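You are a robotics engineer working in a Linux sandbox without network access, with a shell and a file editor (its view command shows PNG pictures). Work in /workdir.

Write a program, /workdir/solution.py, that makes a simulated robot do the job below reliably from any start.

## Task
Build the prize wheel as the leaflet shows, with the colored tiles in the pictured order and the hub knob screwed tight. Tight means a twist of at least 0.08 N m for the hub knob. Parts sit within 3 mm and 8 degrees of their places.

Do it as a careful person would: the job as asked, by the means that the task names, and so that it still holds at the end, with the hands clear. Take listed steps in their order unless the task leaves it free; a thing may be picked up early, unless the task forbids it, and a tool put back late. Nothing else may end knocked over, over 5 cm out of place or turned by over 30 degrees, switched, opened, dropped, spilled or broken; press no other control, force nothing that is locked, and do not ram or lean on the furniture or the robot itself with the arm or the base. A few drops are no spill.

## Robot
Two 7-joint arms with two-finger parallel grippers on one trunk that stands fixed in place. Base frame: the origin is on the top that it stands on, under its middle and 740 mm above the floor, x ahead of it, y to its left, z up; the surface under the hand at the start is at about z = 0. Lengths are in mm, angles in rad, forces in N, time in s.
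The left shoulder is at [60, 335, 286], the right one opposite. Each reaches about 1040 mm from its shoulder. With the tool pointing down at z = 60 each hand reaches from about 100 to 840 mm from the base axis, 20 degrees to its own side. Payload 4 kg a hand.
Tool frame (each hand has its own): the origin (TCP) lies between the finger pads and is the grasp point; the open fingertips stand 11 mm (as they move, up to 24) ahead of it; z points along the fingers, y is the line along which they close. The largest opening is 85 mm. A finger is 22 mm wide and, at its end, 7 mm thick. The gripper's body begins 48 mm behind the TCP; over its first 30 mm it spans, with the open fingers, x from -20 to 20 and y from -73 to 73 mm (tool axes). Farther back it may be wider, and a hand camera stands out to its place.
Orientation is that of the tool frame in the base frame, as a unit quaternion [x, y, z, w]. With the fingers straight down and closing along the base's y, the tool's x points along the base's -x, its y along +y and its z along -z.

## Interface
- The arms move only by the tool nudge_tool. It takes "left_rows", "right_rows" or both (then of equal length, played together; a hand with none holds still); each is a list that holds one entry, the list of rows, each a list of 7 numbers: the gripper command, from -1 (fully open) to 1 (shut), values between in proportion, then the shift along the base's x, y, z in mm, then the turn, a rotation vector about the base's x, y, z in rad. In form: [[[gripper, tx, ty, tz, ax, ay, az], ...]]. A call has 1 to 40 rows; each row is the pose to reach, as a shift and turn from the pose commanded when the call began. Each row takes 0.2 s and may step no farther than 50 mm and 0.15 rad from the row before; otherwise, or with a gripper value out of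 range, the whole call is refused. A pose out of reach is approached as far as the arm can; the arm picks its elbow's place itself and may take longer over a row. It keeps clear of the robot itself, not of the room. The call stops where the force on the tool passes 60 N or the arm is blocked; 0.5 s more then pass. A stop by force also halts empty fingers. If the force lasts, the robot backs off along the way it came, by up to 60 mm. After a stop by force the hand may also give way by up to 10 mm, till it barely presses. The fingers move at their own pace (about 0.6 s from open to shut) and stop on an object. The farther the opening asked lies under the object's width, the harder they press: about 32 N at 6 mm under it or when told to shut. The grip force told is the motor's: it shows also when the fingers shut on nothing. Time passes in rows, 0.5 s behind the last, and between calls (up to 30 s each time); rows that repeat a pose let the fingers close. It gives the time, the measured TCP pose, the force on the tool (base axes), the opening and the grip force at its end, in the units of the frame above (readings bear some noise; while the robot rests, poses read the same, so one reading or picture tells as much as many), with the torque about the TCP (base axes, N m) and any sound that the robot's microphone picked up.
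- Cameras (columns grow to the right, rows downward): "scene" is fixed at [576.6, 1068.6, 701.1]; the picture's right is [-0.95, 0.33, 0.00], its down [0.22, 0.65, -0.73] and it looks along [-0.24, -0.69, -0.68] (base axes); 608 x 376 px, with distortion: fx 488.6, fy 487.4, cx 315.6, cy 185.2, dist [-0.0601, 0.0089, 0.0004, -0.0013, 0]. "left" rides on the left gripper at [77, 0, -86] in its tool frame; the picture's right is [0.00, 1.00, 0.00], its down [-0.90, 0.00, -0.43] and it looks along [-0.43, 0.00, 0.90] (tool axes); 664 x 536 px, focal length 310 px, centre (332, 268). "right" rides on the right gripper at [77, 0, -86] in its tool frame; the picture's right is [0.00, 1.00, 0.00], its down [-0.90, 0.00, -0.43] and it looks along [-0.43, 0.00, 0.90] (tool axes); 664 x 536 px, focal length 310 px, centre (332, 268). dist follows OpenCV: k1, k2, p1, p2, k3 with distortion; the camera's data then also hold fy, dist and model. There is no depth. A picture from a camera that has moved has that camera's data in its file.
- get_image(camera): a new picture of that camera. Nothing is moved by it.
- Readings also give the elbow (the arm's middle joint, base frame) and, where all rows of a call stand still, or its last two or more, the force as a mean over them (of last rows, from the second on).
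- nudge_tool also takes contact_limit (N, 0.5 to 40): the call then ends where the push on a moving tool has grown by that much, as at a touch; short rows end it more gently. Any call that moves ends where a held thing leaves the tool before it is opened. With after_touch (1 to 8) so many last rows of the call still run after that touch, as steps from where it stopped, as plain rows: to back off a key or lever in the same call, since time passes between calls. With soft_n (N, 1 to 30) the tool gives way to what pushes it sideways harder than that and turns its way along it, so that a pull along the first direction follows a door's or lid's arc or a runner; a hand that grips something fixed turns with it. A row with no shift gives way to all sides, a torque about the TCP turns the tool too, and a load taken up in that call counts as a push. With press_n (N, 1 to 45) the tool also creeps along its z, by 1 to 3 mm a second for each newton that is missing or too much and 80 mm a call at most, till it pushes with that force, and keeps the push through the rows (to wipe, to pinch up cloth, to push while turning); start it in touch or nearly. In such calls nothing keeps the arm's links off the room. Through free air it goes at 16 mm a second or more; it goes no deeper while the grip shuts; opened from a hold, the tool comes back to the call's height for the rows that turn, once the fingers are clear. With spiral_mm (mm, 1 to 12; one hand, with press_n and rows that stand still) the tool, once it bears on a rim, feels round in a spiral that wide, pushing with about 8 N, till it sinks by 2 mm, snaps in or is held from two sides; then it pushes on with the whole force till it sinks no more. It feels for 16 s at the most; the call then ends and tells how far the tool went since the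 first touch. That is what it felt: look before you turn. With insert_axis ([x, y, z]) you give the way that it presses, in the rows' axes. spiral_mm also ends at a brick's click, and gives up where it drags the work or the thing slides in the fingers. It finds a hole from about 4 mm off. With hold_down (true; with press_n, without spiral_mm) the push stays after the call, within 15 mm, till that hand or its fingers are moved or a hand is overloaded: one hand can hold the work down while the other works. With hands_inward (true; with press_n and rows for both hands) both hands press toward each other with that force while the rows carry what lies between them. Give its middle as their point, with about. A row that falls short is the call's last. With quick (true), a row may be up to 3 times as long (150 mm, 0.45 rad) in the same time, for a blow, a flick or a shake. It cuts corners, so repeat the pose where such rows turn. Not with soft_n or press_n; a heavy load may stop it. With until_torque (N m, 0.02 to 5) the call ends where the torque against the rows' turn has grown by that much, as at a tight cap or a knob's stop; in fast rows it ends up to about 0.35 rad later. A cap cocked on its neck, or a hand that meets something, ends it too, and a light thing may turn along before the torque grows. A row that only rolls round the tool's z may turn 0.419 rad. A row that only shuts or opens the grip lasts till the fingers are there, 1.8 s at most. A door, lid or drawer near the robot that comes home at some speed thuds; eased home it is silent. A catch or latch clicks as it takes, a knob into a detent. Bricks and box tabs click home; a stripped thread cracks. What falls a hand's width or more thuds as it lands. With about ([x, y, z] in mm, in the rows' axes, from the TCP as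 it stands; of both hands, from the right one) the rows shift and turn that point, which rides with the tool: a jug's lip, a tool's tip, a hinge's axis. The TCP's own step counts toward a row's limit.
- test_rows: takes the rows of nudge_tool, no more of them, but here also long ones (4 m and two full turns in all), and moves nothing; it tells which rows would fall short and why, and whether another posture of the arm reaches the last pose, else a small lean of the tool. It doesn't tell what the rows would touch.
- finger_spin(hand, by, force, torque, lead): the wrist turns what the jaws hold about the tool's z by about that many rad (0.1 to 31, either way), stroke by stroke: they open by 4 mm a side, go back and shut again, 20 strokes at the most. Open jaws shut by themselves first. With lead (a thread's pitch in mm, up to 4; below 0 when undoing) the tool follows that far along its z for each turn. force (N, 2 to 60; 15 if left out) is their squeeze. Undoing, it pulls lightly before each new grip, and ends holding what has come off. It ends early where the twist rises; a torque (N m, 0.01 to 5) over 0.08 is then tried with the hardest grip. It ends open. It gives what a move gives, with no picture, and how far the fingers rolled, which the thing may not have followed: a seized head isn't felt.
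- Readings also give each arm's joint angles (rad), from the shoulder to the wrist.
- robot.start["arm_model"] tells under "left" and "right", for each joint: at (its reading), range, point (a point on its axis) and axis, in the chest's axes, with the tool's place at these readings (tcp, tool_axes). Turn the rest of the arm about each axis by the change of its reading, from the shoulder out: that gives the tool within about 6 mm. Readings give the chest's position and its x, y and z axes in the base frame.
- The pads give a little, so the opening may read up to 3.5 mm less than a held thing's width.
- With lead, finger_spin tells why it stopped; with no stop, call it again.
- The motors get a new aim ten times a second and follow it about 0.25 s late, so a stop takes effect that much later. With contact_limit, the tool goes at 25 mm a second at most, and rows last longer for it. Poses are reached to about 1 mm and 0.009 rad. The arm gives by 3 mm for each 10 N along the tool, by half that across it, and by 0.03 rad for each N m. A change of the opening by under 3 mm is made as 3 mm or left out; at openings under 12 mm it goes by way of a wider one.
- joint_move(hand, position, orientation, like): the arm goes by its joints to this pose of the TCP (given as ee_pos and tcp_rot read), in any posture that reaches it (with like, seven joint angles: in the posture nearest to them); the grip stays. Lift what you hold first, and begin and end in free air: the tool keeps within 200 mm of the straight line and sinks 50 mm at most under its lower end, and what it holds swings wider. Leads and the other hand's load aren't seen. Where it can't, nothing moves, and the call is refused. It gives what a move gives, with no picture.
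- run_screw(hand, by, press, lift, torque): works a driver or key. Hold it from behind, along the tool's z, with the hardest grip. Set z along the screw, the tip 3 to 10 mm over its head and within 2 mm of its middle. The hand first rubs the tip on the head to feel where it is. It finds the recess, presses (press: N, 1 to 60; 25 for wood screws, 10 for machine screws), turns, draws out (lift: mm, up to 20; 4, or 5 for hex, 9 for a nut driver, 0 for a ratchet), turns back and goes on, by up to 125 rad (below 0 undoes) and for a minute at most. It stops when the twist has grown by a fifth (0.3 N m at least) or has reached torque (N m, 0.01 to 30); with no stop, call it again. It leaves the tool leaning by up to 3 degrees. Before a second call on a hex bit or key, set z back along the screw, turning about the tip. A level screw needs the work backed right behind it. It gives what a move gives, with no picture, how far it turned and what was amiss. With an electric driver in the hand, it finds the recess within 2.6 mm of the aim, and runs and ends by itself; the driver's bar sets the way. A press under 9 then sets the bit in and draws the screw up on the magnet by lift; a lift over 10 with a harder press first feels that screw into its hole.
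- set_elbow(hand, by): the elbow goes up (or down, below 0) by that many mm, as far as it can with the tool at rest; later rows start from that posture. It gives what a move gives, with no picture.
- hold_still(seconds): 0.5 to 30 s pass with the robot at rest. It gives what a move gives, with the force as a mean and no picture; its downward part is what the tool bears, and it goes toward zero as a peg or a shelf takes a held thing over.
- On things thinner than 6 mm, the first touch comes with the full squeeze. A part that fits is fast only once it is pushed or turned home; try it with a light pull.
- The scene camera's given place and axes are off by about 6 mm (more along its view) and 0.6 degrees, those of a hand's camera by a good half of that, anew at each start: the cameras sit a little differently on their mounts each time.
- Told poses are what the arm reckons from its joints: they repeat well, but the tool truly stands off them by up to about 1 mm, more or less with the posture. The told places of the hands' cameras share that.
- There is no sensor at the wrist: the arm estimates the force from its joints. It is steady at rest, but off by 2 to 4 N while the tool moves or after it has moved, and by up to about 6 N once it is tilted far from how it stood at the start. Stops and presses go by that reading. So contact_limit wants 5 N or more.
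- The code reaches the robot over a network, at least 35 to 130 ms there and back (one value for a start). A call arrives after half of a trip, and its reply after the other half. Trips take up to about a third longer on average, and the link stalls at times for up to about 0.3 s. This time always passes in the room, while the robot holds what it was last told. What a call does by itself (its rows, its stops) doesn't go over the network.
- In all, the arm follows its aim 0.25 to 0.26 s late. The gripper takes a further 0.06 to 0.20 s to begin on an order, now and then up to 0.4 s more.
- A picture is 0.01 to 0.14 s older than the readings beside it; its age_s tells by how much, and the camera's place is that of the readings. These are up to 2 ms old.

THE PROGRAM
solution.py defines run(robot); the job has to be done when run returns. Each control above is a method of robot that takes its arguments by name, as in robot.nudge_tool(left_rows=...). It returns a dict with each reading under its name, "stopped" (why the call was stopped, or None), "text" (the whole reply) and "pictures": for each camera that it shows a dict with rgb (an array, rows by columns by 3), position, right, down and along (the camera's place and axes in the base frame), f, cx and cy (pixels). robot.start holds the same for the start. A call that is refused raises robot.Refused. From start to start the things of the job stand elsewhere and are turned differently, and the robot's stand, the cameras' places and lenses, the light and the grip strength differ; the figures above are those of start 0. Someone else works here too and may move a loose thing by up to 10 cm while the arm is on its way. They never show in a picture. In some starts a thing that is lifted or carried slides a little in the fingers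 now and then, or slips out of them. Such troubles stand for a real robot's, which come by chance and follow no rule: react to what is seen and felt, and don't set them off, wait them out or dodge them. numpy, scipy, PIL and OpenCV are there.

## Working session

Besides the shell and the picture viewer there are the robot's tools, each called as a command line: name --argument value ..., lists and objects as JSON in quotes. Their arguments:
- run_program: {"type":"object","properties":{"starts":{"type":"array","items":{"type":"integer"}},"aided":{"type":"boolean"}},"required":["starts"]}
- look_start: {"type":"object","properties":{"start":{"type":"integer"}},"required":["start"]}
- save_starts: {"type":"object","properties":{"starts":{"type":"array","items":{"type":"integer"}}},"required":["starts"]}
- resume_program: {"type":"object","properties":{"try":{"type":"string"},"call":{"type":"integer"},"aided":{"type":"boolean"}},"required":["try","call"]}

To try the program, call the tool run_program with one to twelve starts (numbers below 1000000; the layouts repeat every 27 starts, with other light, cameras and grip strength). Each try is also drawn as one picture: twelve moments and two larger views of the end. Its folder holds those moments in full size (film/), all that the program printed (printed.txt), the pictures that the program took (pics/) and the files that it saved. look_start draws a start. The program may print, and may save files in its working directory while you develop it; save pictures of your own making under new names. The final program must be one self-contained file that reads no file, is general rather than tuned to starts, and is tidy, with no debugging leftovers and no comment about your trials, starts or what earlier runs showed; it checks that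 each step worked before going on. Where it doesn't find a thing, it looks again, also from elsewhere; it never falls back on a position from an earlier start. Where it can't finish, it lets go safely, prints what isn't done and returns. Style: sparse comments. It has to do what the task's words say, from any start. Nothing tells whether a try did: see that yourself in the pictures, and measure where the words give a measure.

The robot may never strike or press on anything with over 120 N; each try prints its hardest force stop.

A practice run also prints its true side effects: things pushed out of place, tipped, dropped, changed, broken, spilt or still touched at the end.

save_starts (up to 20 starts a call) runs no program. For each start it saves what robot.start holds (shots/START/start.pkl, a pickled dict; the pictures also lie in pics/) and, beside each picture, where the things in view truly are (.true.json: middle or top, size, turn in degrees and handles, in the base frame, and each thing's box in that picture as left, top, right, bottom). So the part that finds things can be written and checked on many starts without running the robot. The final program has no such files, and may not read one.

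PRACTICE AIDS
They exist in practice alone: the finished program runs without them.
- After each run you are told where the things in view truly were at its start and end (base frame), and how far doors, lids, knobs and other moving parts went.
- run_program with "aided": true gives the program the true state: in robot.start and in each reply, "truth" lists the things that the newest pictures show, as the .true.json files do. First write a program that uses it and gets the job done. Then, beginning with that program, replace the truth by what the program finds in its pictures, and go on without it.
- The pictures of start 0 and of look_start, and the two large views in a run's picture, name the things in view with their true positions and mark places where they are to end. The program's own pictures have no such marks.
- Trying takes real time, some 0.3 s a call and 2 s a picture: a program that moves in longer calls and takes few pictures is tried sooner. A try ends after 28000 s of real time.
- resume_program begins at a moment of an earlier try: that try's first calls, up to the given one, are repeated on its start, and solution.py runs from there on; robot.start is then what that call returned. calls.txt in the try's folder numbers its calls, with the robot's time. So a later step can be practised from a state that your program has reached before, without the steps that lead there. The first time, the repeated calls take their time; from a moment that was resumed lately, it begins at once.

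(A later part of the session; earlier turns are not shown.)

View /workdir/v/a.png

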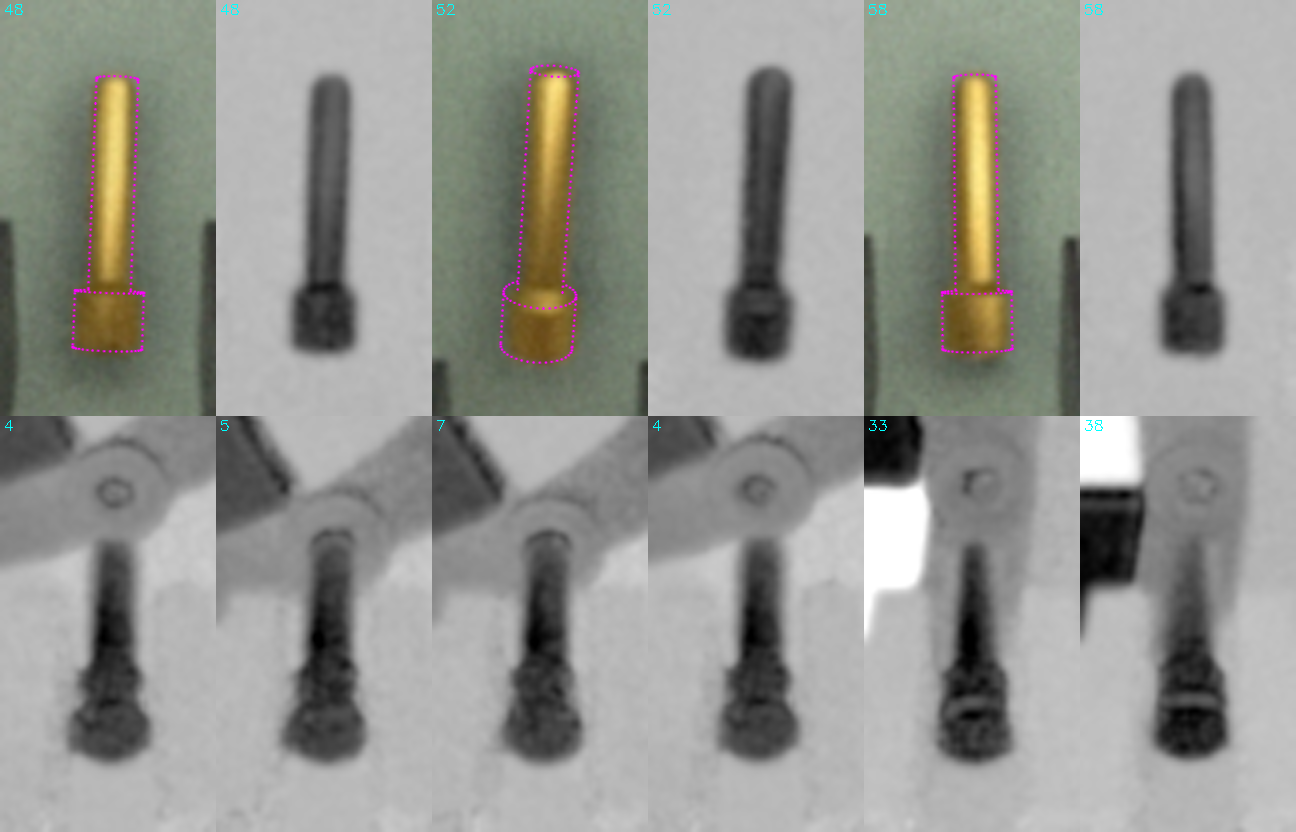

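```bash
cd /workdir; ls dev runs; wc -l dev/?_*.py; cat dev/a_head.py dev/b_shape.py dev/c_parts.py
```

```text
dev:
a_head.py
b_shape.py
base.py
c_parts.py
d_view.py
dbg.py
e1.py
e_arm.py
f_find.py
g_job.py
kin.py
x1.py
x2.py
x3.py
x4.py
y1.py
y2.py
y3.py

runs:
002_start1
004_start0
005_start0
006_start2
007_start0
007_start7
008_start0
009_start0
011_start0
012_start0
013_start0
014_start0
015_start0
016_start0
017_start0
018_start11
019_start0
020_start1
020_start10
020_start11
020_start18
020_start19
020_start21
020_start25
020_start3
020_start4
020_start8
021_start0
022_start0
023_start0
024_start0
025_start0
026_start0
027_start0
028_start0
  110 dev/a_head.py
  127 dev/b_shape.py
  110 dev/c_parts.py
  220 dev/d_view.py
  192 dev/e_arm.py
   97 dev/f_find.py
  713 dev/g_job.py
 1569 total
"""Builds the prize wheel: bearing, wheel, tiles, pegs, washer, knob, post, pointer."""
from contextlib import suppress
from dataclasses import dataclass
from functools import cached_property, lru_cache, partial
from heapq import heapify, heappop, heappush
from itertools import product

import cv2
import numpy as np
from scipy.spatial.transform import Rotation as Rot

PI = np.pi
EX, EY, EZ = np.eye(3)


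# ---------------------------------------------------------------- geometry

def rotm(v):
    return cv2.Rodrigues(np.asarray(v, float))[0]


def rotv(R):
    return Rot.from_matrix(R).as_rotvec()


def wrap(a, period=2 * PI):
    return (a + period / 2) % period - period / 2


def unit(v):
    return v / np.linalg.norm(v, axis=-1, keepdims=True)


def norm(v):
    return float(np.linalg.norm(v))


def heading(v):
    return float(np.arctan2(v[1], v[0]))


def polar(r, a, z=0.0):
    return np.array([r * np.cos(a), r * np.sin(a), z])


def swing(a, b):
    """The least rotation that takes the direction a to b."""
    axis = np.cross(a, b)
    if norm(axis) < 1e-9:
        return np.eye(3) if a @ b > 0 else rotm(PI * unit(np.cross(a, [0.6, 0.8, 0.1])))
    return rotm(unit(axis) * np.arctan2(norm(axis), a @ b))


def frame(y):
    """Axes with that y, the x level and the z upward."""
    x = unit(np.cross(y, EZ))
    return np.c_[x, y, np.cross(x, y)]


class Pose:
    def __init__(self, p=(0, 0, 0), R=None):
        self.p = np.array(p, float)
        self.R = np.eye(3) if R is None else np.array(R, float)

    def __call__(self, X):
        return np.asarray(X, float) @ self.R.T + self.p

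    def __mul__(self, other):
        return Pose(self(other.p), self.R @ other.R)

    def inv(self):
        return Pose(-self.R.T @ self.p, self.R.T)

    def shifted(self, d):
        return Pose(self.p + d, self.R)

    def raised(self, height):
        return self.shifted(EZ * height)

    def turned(self, R, about=None):
        about = self.p if about is None else about
        return Pose(about + R @ (self.p - about), R @ self.R)

    @property
    def yaw(self):
        return heading(self.R[:, 0])

    @property
    def axis(self):
        return self.R[:, 2]

    @property
    def tilt(self):
        return float(np.arccos(np.clip(self.R[2, 2], -1, 1)))

    def levelled(self):
        return self.turned(swing(self.axis, EZ))


def between(a, b, s):
    return Pose(a.p + s * (b.p - a.p), rotm(s * rotv(b.R @ a.R.T)) @ a.R)


def angle(a, b):
    return norm(rotv(a.R @ b.R.T))


def flat(x, y, z, yaw=0.0):
    return Pose((x, y, z), rotm(EZ * yaw))


# ---------------------------------------------------------------- shapes

class Shape:
    """A part as convex solids, and the edges by which it is found in a picture."""

    def __init__(self, step=1.5, brass=False):
        self.step, self.brass = step, brass
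        self.solids, self.barrels = [], []
        self.points, self.tangents = np.zeros((0, 3)), np.zeros((0, 3))
        self.weights, self.shades = np.zeros(0), np.zeros(0)

    def add(self, points, tangents, weight, shade=0):
        """An edge; its shade is 1 where it is known to be lighter on its right, and -1 on its left."""
        if weight:
            self.shades = np.r_[self.shades, np.full(len(points), shade)]
            self.points = np.r_[self.points, points]
            self.tangents = np.r_[self.tangents, np.broadcast_to(tangents, points.shape)]
            self.weights = np.r_[self.weights, np.full(len(points), weight)]
        return self

    def line(self, a, b, weight=1.0):
        a, b = np.array(a, float), np.array(b, float)
        n = max(1, round(norm(b - a) / self.step))
        return self.add(a + (b - a) * ((np.arange(n) + 0.5) / n)[:, None], unit(b - a), weight)

    def loop(self, corners, z, weight=1.0):
        for a, b in zip(corners, np.roll(corners, -1, 0)):
            self.line([*a, z], [*b, z], weight)
        return self

    def ring(self, r, z, at=(0, 0), weight=1.0, shade=0):
        a = np.linspace(0, 2 * PI, max(16, round(2 * PI * r / self.step)), endpoint=False)
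        c, s = np.cos(a), np.sin(a)
        return self.add(np.c_[at[0] + r * c, at[1] + r * s, 0 * a + z], np.c_[-s, c, 0 * a], weight, shade)

    def solid(self, corners, z0, z1):
        corners = np.array(corners, float)
        side = unit(np.roll(corners, -1, 0) - corners)
        normals = np.c_[side[:, 1], -side[:, 0], np.zeros(len(side))]
        offsets = (normals[:, :2] * corners).sum(1)
        hull = np.r_[np.c_[corners, 0 * offsets + z0], np.c_[corners, 0 * offsets + z1]]
        self.solids.append((np.r_[normals, [EZ, -EZ]], np.r_[offsets, z1, -z0], hull))
        return self

    def prism(self, corners, z0, z1, top=1.0, bottom=1.0, sides=1.0):
        for c in corners:
            self.line([*c, z0], [*c, z1], sides)
        return self.solid(corners, z0, z1).loop(corners, z1, top).loop(corners, z0, bottom)

    def cylinder(self, r, z0, z1, at=(0, 0), top=1.0, bottom=1.0, sides=1.0):
        if sides:
            self.barrels.append((np.array([*at, 0.0]), r, z0, z1, sides))
        return self.solid(polygon(r, 24) + at, z0, z1).ring(r, z1, at, top).ring(r, z0, at, bottom)

    def hides(self, points, eye):
        """Which of the points a solid hides from the eye (both in the shape's frame)."""
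        hidden = np.zeros(len(points), bool)
        rays = eye - points
        for normals, offsets, _ in self.solids:
            room = offsets - 0.08 - points @ normals.T
            rate = rays @ normals.T
            t = room / np.where(np.abs(rate) < 1e-9, 1e-9, rate)
            hidden |= np.where(rate < 0, t, 0).max(1) < np.where(rate >= 0, t, 1).min(1)
        return hidden

    def edges(self, eye):
        P, T, W = [self.points], [self.tangents], [self.weights]
        for at, r, z0, z1, weight in self.barrels:
            d = (eye - at)[:2]
            if norm(d) > 2 * r:
                n = max(2, round((z1 - z0) / self.step))
                z = z0 + (z1 - z0) * (np.arange(n) + 0.5) / n
                for sign in (-1, 1):
                    P.append(at + polar(r, heading(d) + sign * np.arccos(r / norm(d))) + z[:, None] * EZ)
                    T.append(np.tile(EZ, (n, 1)))
                    W.append(np.full(n, weight))
        P, T, W = np.concatenate(P), np.concatenate(T), np.concatenate(W)
        shades = np.pad(self.shades, (0, len(W) - len(self.shades)))
        seen = ~self.hides(P, eye)
        return P[seen], T[seen], W[seen], shades[seen]

    @cached_property
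    def patch(self):
        """The hulls of what shows the part's own colour."""
        return [hull for _, _, hull in self.solids]

    @cached_property
    def cloud(self):
        return np.concatenate([self.points[::2], *(hull for _, _, hull in self.solids)])

    @cached_property
    def radius(self):
        return float(np.linalg.norm(self.cloud, axis=1).max())

    @cached_property
    def middle(self):
        return (self.cloud.min(0) + self.cloud.max(0)) / 2

    @cached_property
    def extent(self):
        return float(np.linalg.norm(self.cloud - self.middle, axis=1).max())

    def distance(self, points):
        """About how far the nearest of the points is from the solids; below 0 inside them."""
        return min((points @ normals.T - offsets).max(1).min() for normals, offsets, _ in self.solids)


def polygon(r, n):
    a = np.arange(n) * 2 * PI / n
    return r * np.c_[np.cos(a), np.sin(a)]


def box(x0, x1, y0, y1):
    return np.array([(x0, y0), (x1, y0), (x1, y1), (x0, y1)], float)



def clearance(shape, pose, others, most=12.0):
    """The room between a shape and the table or the other shapes."""
    points = pose(shape.cloud)
    room = min(most, points[:, 2].min())
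    for other, at in others:
        near = points[np.linalg.norm(points - at.p, axis=1) < other.radius + 3 * most]
        if len(near):
            room = min(room, other.distance(at.inv()(near)), shape.distance((pose.inv() * at)(other.cloud)))
    return float(room)

# ---------------------------------------------------------------- the kit

# The leaflet's view from above, counter-clockwise from the pointer.
TILE_ORDER = ("pink", "blue", "yellow", "purple", "green", "orange")

FOOT_TOP, SHOULDER, AXLE_TOP, POST_HOLE = 18.0, 57.5, 73.0, 126.0
POCKET_FLOOR, RIM_TOP, SOCKET_TOP, HUB_TOP, SOCKET_CIRCLE, TILE_CIRCLE = 5.0, 10.0, 17.0, 32.0, 92.5, 59.5
PEG_SLOTS = [(x, 0) for x in range(-100, 101, 40)]
STUDS = [(80, 42), (30, 42), (-30, 42)]


def foot_shape():
    s = Shape(2.5).cylinder(74.8, 0, 14, bottom=0.3, sides=0)
    s.prism(box(70, 143.8, -17.9, 17.9), 0, FOOT_TOP, bottom=0.3)
    s.step = 1.2
    s.loop(box(-4.4, 4.4, -4.4, 4.4) + (POST_HOLE, 0), FOOT_TOP)
    s.cylinder(3.9, FOOT_TOP, SHOULDER, top=0, bottom=0, sides=0.5)
    return s.cylinder(3, SHOULDER, AXLE_TOP, bottom=0, top=0.5)


def wheel_shape():
    s = Shape(3).solid(polygon(100, 24), 0, POCKET_FLOOR).ring(100, RIM_TOP).ring(84.7, RIM_TOP, weight=0.5)
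    s.step = 1.4
    s.cylinder(17, POCKET_FLOOR, HUB_TOP, bottom=0.3, sides=0.5).ring(4.25, HUB_TOP)
    for at in polygon(SOCKET_CIRCLE, 6):
        s.cylinder(6.75, RIM_TOP, SOCKET_TOP, at, bottom=0, sides=0).ring(3.2, SOCKET_TOP, at)
    return s


def tile_shape():
    a = np.radians(np.linspace(-28.7, 28.7, 9))
    outline = np.r_[[(35.1, -17.8)], 83.8 * np.c_[np.cos(a), np.sin(a)], [(35.1, 17.8)]]
    return Shape(1.5).prism(outline - (TILE_CIRCLE, 0), -6.5, 6.5, sides=0)


def post_shape():
    s = Shape(1.2).prism(box(-6.8, 6.8, -6.8, 6.8), -28, 28)
    tenon = box(-4, 4, -4, 4)
    return s.prism(tenon, 28, 39.4, bottom=0).prism(tenon, -39.4, -28, top=0)


def pointer_shape():
    s = Shape(1).prism([(-46, -0.6), (-12, -11.8), (11.8, -11.8), (11.8, 11.8), (-12, 11.8), (-46, 0.6)], -5.9, 5.9)
    return s.loop(box(-4.35, 4.35, -4.35, 4.35), 5.9).loop(box(-4.35, 4.35, -4.35, 4.35), -5.9)


def bearing_shape():
    """Its side mirrors the surroundings, so it is known by the light and dark rings on its faces."""
    s = Shape(0.9).cylinder(10.9, -3.5, 3.5, top=0.7, bottom=0.1, sides=0.1)
    for side in (-1, 1):
        for r, weight, shade in ((9.3, 1, 1), (6.0, 1, -1), (4.2, 0.3, 1)):
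            s.ring(r, 3.5 * side, weight=weight, shade=shade * side)
    s.patch = Shape().solid(polygon(10.9, 24), 2.5, 3.5).patch
    return s


def long_rack_shape():
    s = Shape(3).prism(box(-135, 135, -25, 65), 0, 8, bottom=0.3, sides=0)
    s.step = 1.2
    for at in PEG_SLOTS:
        s.cylinder(7.2, 8, 20, at, top=0.3, bottom=0, sides=0).cylinder(4.7, 38, 45.6, at, bottom=0, sides=0)
    for at in STUDS:
        s.solid(polygon(6, 8) + at, 8, 15).solid(polygon(2.7, 8) + at, 15, 25)
    return s


FOOT, WHEEL, TILE, POST, POINTER = foot_shape(), wheel_shape(), tile_shape(), post_shape(), pointer_shape()
BEARING = bearing_shape()
WASHER = Shape(0.9).cylinder(13, -2, 2).ring(4.4, 2, shade=1).ring(4.4, -2, shade=-1)
PEG = Shape(0.8, brass=True).cylinder(2.9, -18.3, 11, top=0).cylinder(4.7, 11, 18.6)
KNOB = Shape(1).cylinder(8.9, -13, 2, top=0).cylinder(14.9, 2, 12).ring(3, -13)
LONG_RACK = long_rack_shape()
SHORT_RACK = Shape(2).prism(box(-72.5, 72.5, -21, 21), 0, 16, bottom=0.5)
ARM_BASE = Shape(10).cylinder(58, -290, 70)


def tip_reach(gap):
    """How far the fingertips stand ahead of the TCP."""
    return float(np.sqrt(57.15 ** 2 - (gap / 2 - 6) ** 2) - 32.85)


def pads_shape(gap):
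    s, tip = Shape(1), tip_reach(gap)
    for side in (-1, 1):
        inner, outer = side * gap / 2, side * (gap / 2 + 6.6)
        s.solid(box(-11, 11, *sorted((inner, outer))), tip - 37.3, tip)
        for x, y in ((11, inner), (11, outer), (-11, inner)):
            s.line((x, y, tip - 36), (x, y, tip - 6))
        s.line((-6, inner, tip), (6, inner, tip)).line((-10, inner, tip - 37.3), (10, inner, tip - 37.3))
        s.line((11, inner, tip - 37.3), (11, outer, tip - 37.3))
    return s


@lru_cache(None)
def hand_shape(gap, margin=0.0, camera=True):
    s, tip = Shape(2), tip_reach(gap)
    for side in (-1, 1):
        def span(a, b):
            return sorted((side * (gap / 2 + a), side * (gap / 2 + b)))
        s.prism(box(-11 - margin, 11 + margin, *span(-margin, 6.6 + margin)), tip - 38, tip - 3.5 + margin, 0, 0)
        s.prism(box(-8 - margin, 8 + margin, *span(-margin, 6.6 + margin)), tip - 3.5, tip + margin, 1, 0, 0)
        s.prism(box(-9, 9, *span(6, 14)), tip - 38, tip - 7, 0, 0)
        s.solid(box(-15, 15, *span(1, 22)), tip - 48, tip - 36)
        s.solid(box(-21, 21, *sorted((side * (gap / 2 - 3), side * min(gap / 2 + 42, 76)))), -90, tip - 44)
    s.step = 10
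    s.prism(box(-38, 38, -45, 45), -130, -58, 1, 0)
    if camera:
        s.prism(box(30, 102, -25, 25), -120, -70, 1, 0).prism(polygon(50, 8), -340, -130, 0, 0)
    return s
```

```bash
cd /workdir; cat dev/d_view.py dev/e_arm.py
```

```text
# ---------------------------------------------------------------- pictures

def sample(image, uv):
    uv = uv.astype(np.float32)
    return cv2.remap(image, uv[..., 0], uv[..., 1], cv2.INTER_LINEAR, borderMode=cv2.BORDER_CONSTANT)


def told_camera(picture):
    axes = np.array([picture["right"], picture["down"], picture["along"]], float).T
    return Pose(picture["position"], Rot.from_matrix(axes).as_matrix())


# Log(R/G), log(B/G) and log(G), each less that of the table.
COLOURS = {
    "table": (0, 0, 0), "wood": (0.28, -0.19, 0), "brown": (0.42, -0.08, -0.9), "black": (0.11, 0.17, -0.9),
    "white": (0.12, 0.15, 0.3), "pink": (0.66, 0.39, -0.3), "red": (1.0, 0.15, -0.9), "orange": (0.68, -0.5, -0.2),
    "yellow": (0.28, -0.75, 0), "green": (-0.34, -0.37, -0.2), "teal": (-0.7, 0.13, -0.1),
    "dark teal": (-0.34, -0.03, -0.8), "blue": (-0.24, 0.64, -0.6), "purple": (0.46, 0.73, -0.9)}
TOLD_MOUNT = Pose((77, 0, -85.7), np.array([(0, 1, 0), (-0.90272, 0, -0.43023), (-0.43023, 0, 0.90272)]).T)


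class Camera:
    def __init__(self, mount):
        self.mount = mount
        self.table, self.table_share = np.zeros(3), 0.0

    def classify(self, rgb):
        """The index in COLOURS of each pixel; the green table serves as the colour reference."""
        log = np.log(cv2.GaussianBlur(rgb.astype(np.float32), (0, 0), 0.8) + 4)
        tones = np.dstack([log[..., 0] - log[..., 1], log[..., 2] - log[..., 1], log[..., 1]])
        some = tones[::4, ::4].reshape(-1, 3)
        greens = some[(some[:, 0] + some[:, 1] < -0.08) & (some[:, 0] < 0.03) & (some[:, 2] > 4.1)]
        if len(greens):
            greens = greens[np.abs(greens - np.median(greens, 0))[:, :2].max(1) < 0.08]
        if len(greens) / len(some) > min(self.table_share, 0.15):
            self.table, self.table_share = np.median(greens, 0), len(greens) / len(some)
        weights = np.float32([1, 1, 0.15])
        known = np.float32(list(COLOURS.values())) * weights
        return (((tones - np.float32(self.table)) * weights) @ known.T - (known ** 2).sum(1) / 2).argmax(2)


class View:
    """A picture, with the pose of the tool that carried the camera; the scene camera has no fingers."""

    def __init__(self, picture, camera, tool, gap=None):
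        self.rgb, self.camera, self.tool, self.gap = picture["rgb"], camera, tool, gap
        self.f, self.centre = picture["f"], np.array([picture["cx"], picture["cy"]]) - 0.5
        self.size = np.array(self.rgb.shape[1::-1])
        if "dist" in picture:
            before, after = (np.array([[self.f, 0, self.centre[0]], [0, fy, self.centre[1]], [0, 0, 1]])
                             for fy in (picture["fy"], self.f))
            self.rgb = cv2.undistort(self.rgb, before, np.array(picture["dist"], float), None, after)
        self.lab = cv2.GaussianBlur(cv2.cvtColor(self.rgb.astype(np.float32) / 255, cv2.COLOR_RGB2Lab), (0, 0), 0.7)
        self.hand = Shape() if gap is None else hand_shape(round(max(gap, 0) * 2) / 2, 0.8, False)

    @property
    def cam(self):
        return self.tool * self.camera.mount

    @cached_property
    def labels(self):
        return self.camera.classify(self.rgb)

    @cached_property
    def blueness(self):
        red, green, blue = cv2.split(cv2.GaussianBlur(self.rgb.astype(np.float32), (0, 0), 0.7) + 12)
        return 30 * np.log(2 * blue / (red + green))

    @cached_property
    def unhidden(self):
        return 1 - self.silhouette(self.hand, self.tool, np.zeros(2), 1, self.size)

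    def coloured(self, colours):
        return np.isin(self.labels, [list(COLOURS).index(c) for c in colours]).astype(np.uint8) & self.unhidden

    def shows(self, X, colours):
        """The share of the points at which the picture has one of the colours."""
        u, v = np.round(self.project(X[self.sees(X)])).astype(int).T
        return self.coloured(colours)[v, u].sum() / len(X)

    def silhouette(self, shape, pose, corner, scale, size):
        mask = np.zeros(tuple(size[::-1]), np.uint8)
        for hull in shape.patch:
            uv = np.clip((self.project(pose(hull)) - corner) * scale, -2e4, 2e4)
            cv2.fillConvexPoly(mask, cv2.convexHull(np.round(uv * 16).astype(np.int32)), 1, cv2.LINE_8, 4)
        return mask

    def project(self, X):
        cam = self.cam
        q = (X - cam.p) @ cam.R
        return q[..., :2] / np.maximum(q[..., 2:], 1) * self.f + self.centre

    def rays(self, uv):
        xy = (np.asarray(uv, float) - self.centre) / self.f
        return unit(np.concatenate([xy, np.ones_like(xy[..., :1])], -1) @ self.cam.R.T)

    def on_level(self, uv, z):
        d, eye = self.rays(uv), self.cam.p
        return eye + d * (z - eye[2]) / np.minimum(d[..., 2:], -0.05)

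    def sees(self, X, others=()):
        uv = self.project(X)
        seen = ((uv > 4) & (uv < self.size - 5)).all(1)
        for shape, pose in ((self.hand, self.tool), *others):
            back = pose.inv()
            seen[seen] = ~shape.hides(back(X[seen]), back(self.cam.p))
        return seen

    def depths(self, shape, pose, uv):
        """How many pixels inside the shape's outline the points lie."""
        corner = np.floor(uv.min((0, 1))) - 6
        mask = self.silhouette(shape, pose, corner, 2, (2 * (uv.max((0, 1)) - corner + 6)).astype(int))
        return sample(cv2.distanceTransform(mask, cv2.DIST_L2, 3), 2 * (uv - corner)) / 2

    def match(self, shape, pose, span, others=()):
        """Edge points of a part, the gradients of their picture offsets, these offsets and their weights."""
        cam = self.cam
        P, T, W, shades = shape.edges(pose.inv()(cam.p))
        seen = self.sees(pose(P), others)
        X, T, W, shades = pose(P[seen]), T[seen] @ pose.R.T, W[seen], shades[seen]
        if not len(X):
            return X, X, W, W, W
        uv = self.project(X)
        along = unit(self.project(X + 0.05 * T) - uv + 1e-12)
        normal = np.c_[-along[:, 1], along[:, 0]]
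        left, depth, right = self.depths(shape, pose, np.array([uv - 2 * normal, uv, uv + 2 * normal]))
        if shape.brass:  # it mirrors what is around it, but always yellower
            image, shades, W = self.blueness, np.sign(left - right), W * (depth < 1.1)
        else:  # edges just inside the outline would be taken for it
            image, W = self.lab, W * ((shades != 0) | (depth < 1.1) | (depth > 3.8))
        offset, contrast = nearest_edges(image, uv, normal, shades, span)
        q = (X - cam.p) @ cam.R
        gradient = np.c_[normal, -(normal * q[:, :2]).sum(1) / q[:, 2]] * self.f / q[:, 2:] @ cam.R.T
        return tuple(a[W > 0] for a in (X, gradient, offset, W * np.clip((contrast - 0.8) / 3, 0, 1), W))


def nearest_edges(image, uv, normal, shades, span):
    """Offset along each normal to the best edge in the image, and that edge's contrast."""
    t = np.arange(-span - 1, span + 1.01, 0.5)
    along = np.c_[-normal[:, 1], normal[:, 0]]
    profile = sum(sample(image, (uv + s * along)[:, None] + t[None, :, None] * normal[:, None]) for s in (-1, 0, 1)) / 3
    rise = np.atleast_3d(profile[:, 3:] - profile[:, :-3]) / 1.5
    slope = np.where(shades[:, None], np.maximum(rise[..., 0] * shades[:, None], 0), np.linalg.norm(rise, axis=2))
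    t = t[1:-2] + 0.25
    mid = slope[:, 1:-1]
    peak = (mid >= slope[:, :-2]) & (mid > slope[:, 2:])
    score = np.where(peak, np.minimum(mid, 12) * np.exp(-0.5 * (t[1:-1] / (0.7 * span)) ** 2), 0)
    k, i = score.argmax(1) + 1, np.arange(len(uv))
    a, b, c = slope[i, k - 1], slope[i, k], slope[i, k + 1]
    offset = t[k] + 0.25 * (a - c) / np.minimum(a - 2 * b + c, -1e-6)
    found = score.max(1) > 0
    return np.where(found, offset, span), np.where(found, b, 0)


def robust_step(J, offset, weight, prior, pull, span):
    step = np.zeros(J.shape[1])
    for _ in range(5):
        w = weight / (1 + ((offset - J @ step) / (0.3 * span)) ** 2)
        step = np.linalg.solve(J.T @ (J * w[:, None]) + prior, J.T @ (w * offset) + prior @ pull)
    return step


WIDE, COARSE, FINE = (18, 13, 10, 7, 5, 3, 2, 1.5), (10, 7, 5, 3, 2, 1.5), (4, 3, 2, 1.5)
SIXTH = np.radians(range(-28, 29, 4))


def best(poses):
    return max(poses, key=lambda pose: pose.support)


def fit(views, shape, pose, sigma, spans=FINE, others=(), axes=None, pivot=(0, 0, 0)):
    """Refines a pose on the edges in the views. sigma: how far the pivot may shift (mm) and turn (rad) along the axes.

    The result carries its support, the share of visible edges that were found, and their count.
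    """
    axes = np.eye(3) if axes is None else axes
    anchor = pose
    prior = np.diag(1 / np.maximum(sigma, 1e-5) ** 2)
    support = count = 0
    for span in spans:
        X, G, offset, weight, full = (np.concatenate(a) for a in zip(*(v.match(shape, pose, span, others) for v in views)))
        count = len(X)
        if count < 12:
            support = 0
            break
        J = np.c_[G @ axes, np.cross(X - pose(pivot), G) @ axes]
        pull = np.r_[(anchor(pivot) - pose(pivot)) @ axes, rotv(anchor.R @ pose.R.T) @ axes]
        step = robust_step(J, offset, weight, prior, pull, span)
        pose = pose.turned(rotm(axes @ step[3:]), pose(pivot)).shifted(axes @ step[:3])
        support = float((np.minimum(2 * weight, full) * (np.abs(offset - J @ step) < 0.8)).sum() / full.sum())
    pose = Pose(pose.p, pose.R)
    pose.support, pose.count = support, count
    return pose


def calibrate(camera, views, shape=None, pose=None, spans=FINE):
    """Fits the camera's mount to the finger pads and, if given, to a level part seen from several sides."""
    prior = np.diag(1 / np.array([5, 5, 5, 0.008, 0.008, 0.008, 20, 20, 2, 0.3]) ** 2)
    support = 0
    for span in spans:
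        rows = []
        for v in views:
            hand = v.hand
            for part, at, moves in ((pads_shape(v.gap), v.tool, 0), (shape, pose, 1)):
                v.hand = hand if moves else Shape()
                if part is not None:
                    X, G, offset, weight, full = v.match(part, at, span)
                    J = np.c_[-G @ v.tool.R, -np.cross(X - v.cam.p, G) @ v.tool.R,
                              moves * G, moves * np.cross(X - at.p, G)[:, 2]]
                    rows.append((J, offset, weight, full))
        J, offset, weight, full = (np.concatenate(a) for a in zip(*rows))
        pull = np.r_[TOLD_MOUNT.p - camera.mount.p, rotv(TOLD_MOUNT.R @ camera.mount.R.T), 0, 0, 0, 0]
        step = robust_step(J, offset, weight, prior, pull, span)
        camera.mount = camera.mount.turned(rotm(step[3:6])).shifted(step[:3])
        if shape is not None:
            pose = pose.turned(rotm(EZ * step[9])).shifted(step[6:9])
        support = float((np.minimum(2 * weight, full) * (np.abs(offset - J @ step) < 0.8)).sum() / full.sum())
    return pose, support


# ---------------------------------------------------------------- arms

CRUISE, OVERHEAD = 100.0, 320.0  # heights that clear the kit, and the leaflet too


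class Trouble(Exception):
    """A step did not work out."""


def hand_down(p, yaw, lean=0.0):
    """The tool pointing down, its camera looking toward yaw; a positive lean raises the camera."""
    return Pose(p, rotm(EZ * yaw) @ np.diag([-1.0, 1, -1]) @ rotm(EY * lean))


class Kinematics:
    def __init__(self, start, hand):
        model = start["arm_model"][hand]
        chest = Pose(start["chest position"], Rot.from_matrix(np.array(start["chest axes"]).T).as_matrix())
        self.zero, self.limits = np.array(model["at"]), np.array(model["range"])
        self.points, self.axes = chest(model["point"]), unit(np.array(model["axis"]) @ chest.R.T)
        self.tool = chest * Pose(model["tcp"], Rot.from_matrix(np.array(model["tool_axes"]).T).as_matrix())
        self.shoulder = np.r_[self.points[0, :2], self.points[1, 2]]
        self.upper = norm(self.points[3] - self.points[1])
        self.fore = norm(self.points[5] - self.points[3])
        self.hand = norm(self.tool.p - self.points[5])

    def forward(self, q):
        R, t, points, axes = np.eye(3), np.zeros(3), [], []
        for p, a, angle in zip(self.points, self.axes, q - self.zero):
            points.append(R @ p + t)
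            axes.append(R @ a)
            S = rotm(a * angle)
            t, R = t + R @ (p - S @ p), R @ S
        return Pose(t, R) * self.tool, np.array(points), np.array(axes)

    def solve(self, pose, margin=0.08):
        """Joint angles for a pose with the elbow up, or None where that is out of reach."""
        wrist = pose.p - self.hand * pose.axis - self.shoulder
        c = (wrist @ wrist - self.upper ** 2 - self.fore ** 2) / (2 * self.upper * self.fore)
        if not np.cos(self.limits[3, 1]) < c < 0.93:
            return None
        bend = np.arccos(c)
        lift = np.arccos(wrist[2] / norm(wrist)) - np.arctan2(self.fore * np.sin(bend), self.upper + self.fore * c)
        q = np.array([heading(wrist) * self.axes[0, 2], lift, 0, bend, 0, max(PI - lift - bend, 0.3), 0])
        at, _, axes = self.forward(q)
        q[6] = np.arctan2(np.cross(at.R[:, 0], pose.R[:, 0]) @ axes[6], at.R[:, 0] @ pose.R[:, 0])
        free = [0, 1, 3, 4, 5, 6]
        for _ in range(25):
            at, points, axes = self.forward(q)
            error = np.r_[(pose.p - at.p) / 300, rotv(pose.R @ at.R.T)]
            if np.abs(error).max() < 1e-3:
                q = wrap(q)
                room = np.minimum(q - self.limits[:, 0], self.limits[:, 1] - q) * [1, 1, 1, 3, 1, 1, 1]
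                return q if room.min() > margin and q[5] > 0.15 else None
            J = np.c_[np.cross(axes, at.p - points) / 300, axes].T[:, free]
            step = np.linalg.solve(J.T @ J + 1e-4 * np.eye(6), J.T @ error)
            q[free] += step / max(1, np.abs(step).max() / 0.4)
        return None


class Arm:
    def __init__(self, robot, hand):
        self.robot, self.name, self.reading = robot, hand, robot.start
        self.kin, self.camera = Kinematics(robot.start, hand), Camera(TOLD_MOUNT)
        self.aim, self.doubt = self.pose, 1.0
        self.opening = 85.0
        self.load, self.held, self.width = None, None, 0.0

    def read(self, what):
        return self.reading[f"{self.name}_{what}"]

    @property
    def pose(self):
        return Pose(self.read("ee_pos"), Rot.from_quat(self.read("tcp_rot")).as_matrix())

    @property
    def gap(self):
        return self.read("finger_gap")

    @property
    def joints(self):
        return np.array(self.read("joint angles"))

    def observe(self, pose, variance):
        """Blends a measured pose into the commanded one, from which the rows count."""
        if norm(pose.p - self.aim.p) > 2.5 or angle(pose, self.aim) > 0.025:
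            self.doubt = 100.0
        gain = self.doubt / (self.doubt + variance)
        self.aim, self.doubt = between(self.aim, pose, gain), (1 - gain) * self.doubt + 0.004

    def view(self, picture):
        return View(picture, self.camera, told_camera(picture) * TOLD_MOUNT.inv(), self.gap)

    def look(self):
        view = self.view(self.robot.get_image(camera=self.name)["pictures"][self.name])
        self.observe(view.tool, 0.1)
        return view

    def call(self, control, **arguments):
        self.reading = getattr(self.robot, control)(**arguments)
        self.aim, self.doubt = self.pose, 0.6
        return self.reading["text"]

    def rows(self, poses):
        grip, rows, last = np.clip(1 - self.opening / 42.5, -1, 1), [], np.zeros(3)
        for pose in poses:
            turn = rotv(pose.R @ self.aim.R.T)
            last = turn - 2 * PI * unit(turn) if norm(turn - last) > PI else turn
            rows.append(np.r_[grip, pose.p - self.aim.p, last].tolist())
        return {f"{self.name}_rows": [rows]}

    def play(self, poses, **options):
        """One call through the poses; tells whether it was stopped."""
        doubt = self.doubt
        self.call("nudge_tool", **self.rows(poses), **options)
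        if not self.reading["stopped"] and "press_n" not in options:
            self.aim, self.doubt = poses[-1], doubt
            self.observe(self.pose, 2.0)
        if self.load and not self.holds():
            raise Trouble(f"the {self.load.name} slipped out")
        return bool(self.reading["stopped"])

    def follow(self, path, stride=40.0, **options):
        """Goes along a list of poses at an even pace, easing in and out; tells whether it was stopped."""
        path = [self.aim, *path]
        cost = [max(norm(b.p - a.p) / stride, angle(a, b) / 0.125, 1e-6) for a, b in zip(path, path[1:])]
        total = np.r_[0, np.cumsum(cost)]
        pace = np.ones(int(np.ceil(total[-1] + 1)))
        pace[[0, -1]] = 0.5
        poses = []
        for s in np.cumsum(pace) / pace.sum() * total[-1]:
            i = min(np.searchsorted(total, s) - 1, len(path) - 2)
            poses.append(between(path[i], path[i + 1], (s - total[i]) / (total[i + 1] - total[i])))
        while poses:
            if norm(poses[0].p - self.aim.p) > 49 or angle(poses[0], self.aim) > 0.148:
                return True
            count = next((i for i, p in enumerate(poses[:40]) if angle(p, self.aim) > 2.9), 40)
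            if self.play(poses[:count], **options):
                return True
            poses = poses[count:]
        return False

    def move(self, pose, stride=40.0, **options):
        return self.follow([pose], stride, **options)

    def press(self, force, rows=5, **options):
        self.play([self.aim] * rows, press_n=force, insert_axis=[0, 0, -1], **options)

    def grip(self, opening):
        self.opening = opening
        self.play([self.aim] * 2)

    def holds(self):
        return self.width - 4.5 < self.gap < self.width + 3

    def above(self, pose, height=CRUISE):
        """The pose, raised until the hand and its load are clear of that height."""
        lowest = pose(hand_shape(30).cloud)[:, 2].min()
        if self.load:
            lowest = min(lowest, (pose * self.held)(self.load.shape.cloud)[:, 2].min())
        return pose.raised(max(height - lowest, 0))

    def route(self, goal, height):
        """Up to the height, across without passing the wrist's stop, and down to the goal."""
        start, end = self.above(self.aim, height), self.above(goal, height)
        q0, q1 = self.joints, self.kin.solve(goal, 0)
        if q1 is None:
            raise Trouble("a pose is out of reach")
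        steps = np.linspace(0, 1, 21)
        chain = [self.kin.forward(q0 + s * (q1 - q0))[0] for s in steps]
        turns = [rotv(p.R @ c.R.T) for p, c in ((start, chain[0]), (end, chain[-1]))]
        path = []
        for s, c in zip(steps, chain):
            R = rotm((1 - s) * turns[0] + s * turns[1]) @ c.R
            pose = Pose(c.p + (1 - s) * (start.p - chain[0].p) + s * (end.p - chain[-1].p),
                        swing(R[:, 2], unit((1 - s) * start.axis + s * end.axis)) @ R)
            pose.p[2] = (1 - s) * start.p[2] + s * end.p[2]
            path.append(self.above(pose, height))
        return [*path, goal]

    def reaches(self, goal, height=CRUISE):
        """Asks the robot, which knows its own body."""
        try:
            return "every row is in reach" in self.robot.test_rows(**self.rows(self.route(goal, height)))["text"]
        except (Trouble, self.robot.Refused):
            return False

    def travel(self, goal, height=CRUISE):
        stopped = self.follow(self.route(goal, height))
        if stopped or norm(self.pose.p - goal.p) > 6 or angle(self.pose, goal) > 0.06:
            raise Trouble("the arm did not get there")
```

```bash
cd /workdir; cat dev/f_find.py
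```

```text
# ---------------------------------------------------------------- finding things

class Blob:
    """A patch of a part's colours in a view, on a coarse grid."""
    SIZE = np.array([96, 96])

    def __init__(self, view, outline):
        (u, v), radius = cv2.minEnclosingCircle(outline)
        self.view, self.uv, self.radius = view, np.array([u, v]), radius
        self.scale = 48 / (2 * radius + 6)
        self.corner = self.uv - 48 / self.scale
        mask = cv2.drawContours(np.zeros_like(view.unhidden), [outline], 0, 1, -1)
        warp = np.c_[np.eye(2), -self.corner] * self.scale
        self.mask, self.unhidden, table = (cv2.warpAffine(m, warp, (96, 96))
                                           for m in (mask, view.unhidden, view.coloured(["table"])))
        around = cv2.dilate(self.mask, np.ones((13, 13))) & self.unhidden & (1 - self.mask)
        self.on_table = (around & table).sum() > 0.4 * around.sum()

    def sized_like(self, shape, point):
        cam = self.view.cam
        return 0.4 < self.radius * ((point - cam.p) @ cam.axis) / self.view.f / shape.extent < 1.7

    def compare(self, shape, pose):
        """How well the shape's silhouette covers the patch, and the ray on which its origin would do so best."""
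        whole = self.view.silhouette(shape, pose, self.corner, self.scale, self.SIZE)
        seen = whole & self.unhidden
        a, b = cv2.moments(self.mask, True), cv2.moments(seen, True)
        uv = self.view.project(pose.p)
        if not a["m00"] or not b["m00"]:
            return 0.0, self.view.rays(uv)
        shift = np.array([a[m] / a["m00"] - b[m] / b["m00"] for m in ("m10", "m01")]) / self.scale
        overlap = np.count_nonzero(seen & self.mask) / np.count_nonzero(seen | self.mask)
        return overlap * min(1, 1.6 * b["m00"] / whole.sum()), self.view.rays(uv + shift)


def blobs(view, colours):
    mask = cv2.morphologyEx(view.coloured(colours), cv2.MORPH_CLOSE, np.ones((3, 3)))
    outlines, links = cv2.findContours(cv2.morphologyEx(mask, cv2.MORPH_OPEN, np.ones((3, 3))),
                                       cv2.RETR_CCOMP, cv2.CHAIN_APPROX_SIMPLE)
    return [o for i, o in enumerate(outlines) if links[0, i, 3] < 0 and cv2.contourArea(o) > 14]


def meet(views, rays, z):
    """The point nearest to the rays; a single ray is cut at the height z."""
    across = [np.eye(3) - np.outer(d, d) for d in rays]
    level = 1e-4 * np.outer(EZ, EZ)
    return np.linalg.solve(sum(across) + level, sum(m @ v.cam.p for m, v in zip(across, views)) + level @ EZ * z)


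def cover(group, shape, pose, rounds):
    for _ in range(rounds):
        rays = [blob.compare(shape, pose)[1] for blob in group]
        pose = Pose(meet([blob.view for blob in group], rays, pose.p[2]), pose.R)
    pose.overlap = float(np.mean([blob.compare(shape, pose)[0] for blob in group]))
    return pose


def blob_groups(views, part):
    """Patches of a fitting size, one from each view, with the point at which their rays meet."""
    for colours in part.colours:
        found = [[(v, o, v.rays(cv2.minEnclosingCircle(o)[0])) for o in blobs(v, colours)] for v in views]
        for group in product(*found):
            _, outlines, rays = zip(*group)
            point = meet(views, rays, part.level + part.shape.middle[2])
            miss = max(norm(np.cross(point - v.cam.p, d)) for v, d in zip(views, rays))
            ahead = all((point - v.cam.p) @ d > 40 for v, d in zip(views, rays))
            if ahead and miss < 2 + 0.25 * part.shape.extent and -12 < point[2] < 115 and norm(point) < 1150:
                group = [Blob(v, o) for v, o in zip(views, outlines)]
                if all(blob.sized_like(part.shape, point) for blob in group):
                    yield group, point


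def sightings(views, part, others=()):
    """Poses at which the part may be, the likeliest first. One view alone takes it to lie at its usual height."""
    shape, found = part.shape, []
    sigma = [5, 5, 0.5, 0, 0, 0.2] if len(views) == 1 else [4, 4, 4, 0.2, 0.2, 0.2]
    for group, point in blob_groups(views, part):
        tried = [cover(group, shape, Pose(point - R @ shape.middle, R), 2) for R in part.rests]
        tried = [cover(group, shape, pose, 2) for pose in tried[:1] + sorted(tried[1:], key=lambda p: -p.overlap)[:6]]
        fits = []
        for pose in tried:
            if pose.overlap > 0.35:
                fits.append(cover(group, shape, fit(views, shape, pose, sigma, COARSE[1:], others), 0))
        if fits:
            pose = max(fits, key=merit)
            if abs(pose.axis[2]) > 0.7:
                level = pose.turned(swing(pose.axis, EZ * np.sign(pose.axis[2])))
                level = cover(group, shape, fit(views, shape, level, [*sigma[:3], 0, 0, 0.2], COARSE[2:], others), 0)
                pose = level if merit(level) > merit(pose) - 0.16 else pose
            pose.on_table = group[0].on_table
            found.append(pose)
    return sorted((pose for pose in found if pose.overlap > 0.4), key=merit, reverse=True)


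def merit(pose):
    return pose.overlap + pose.support
```

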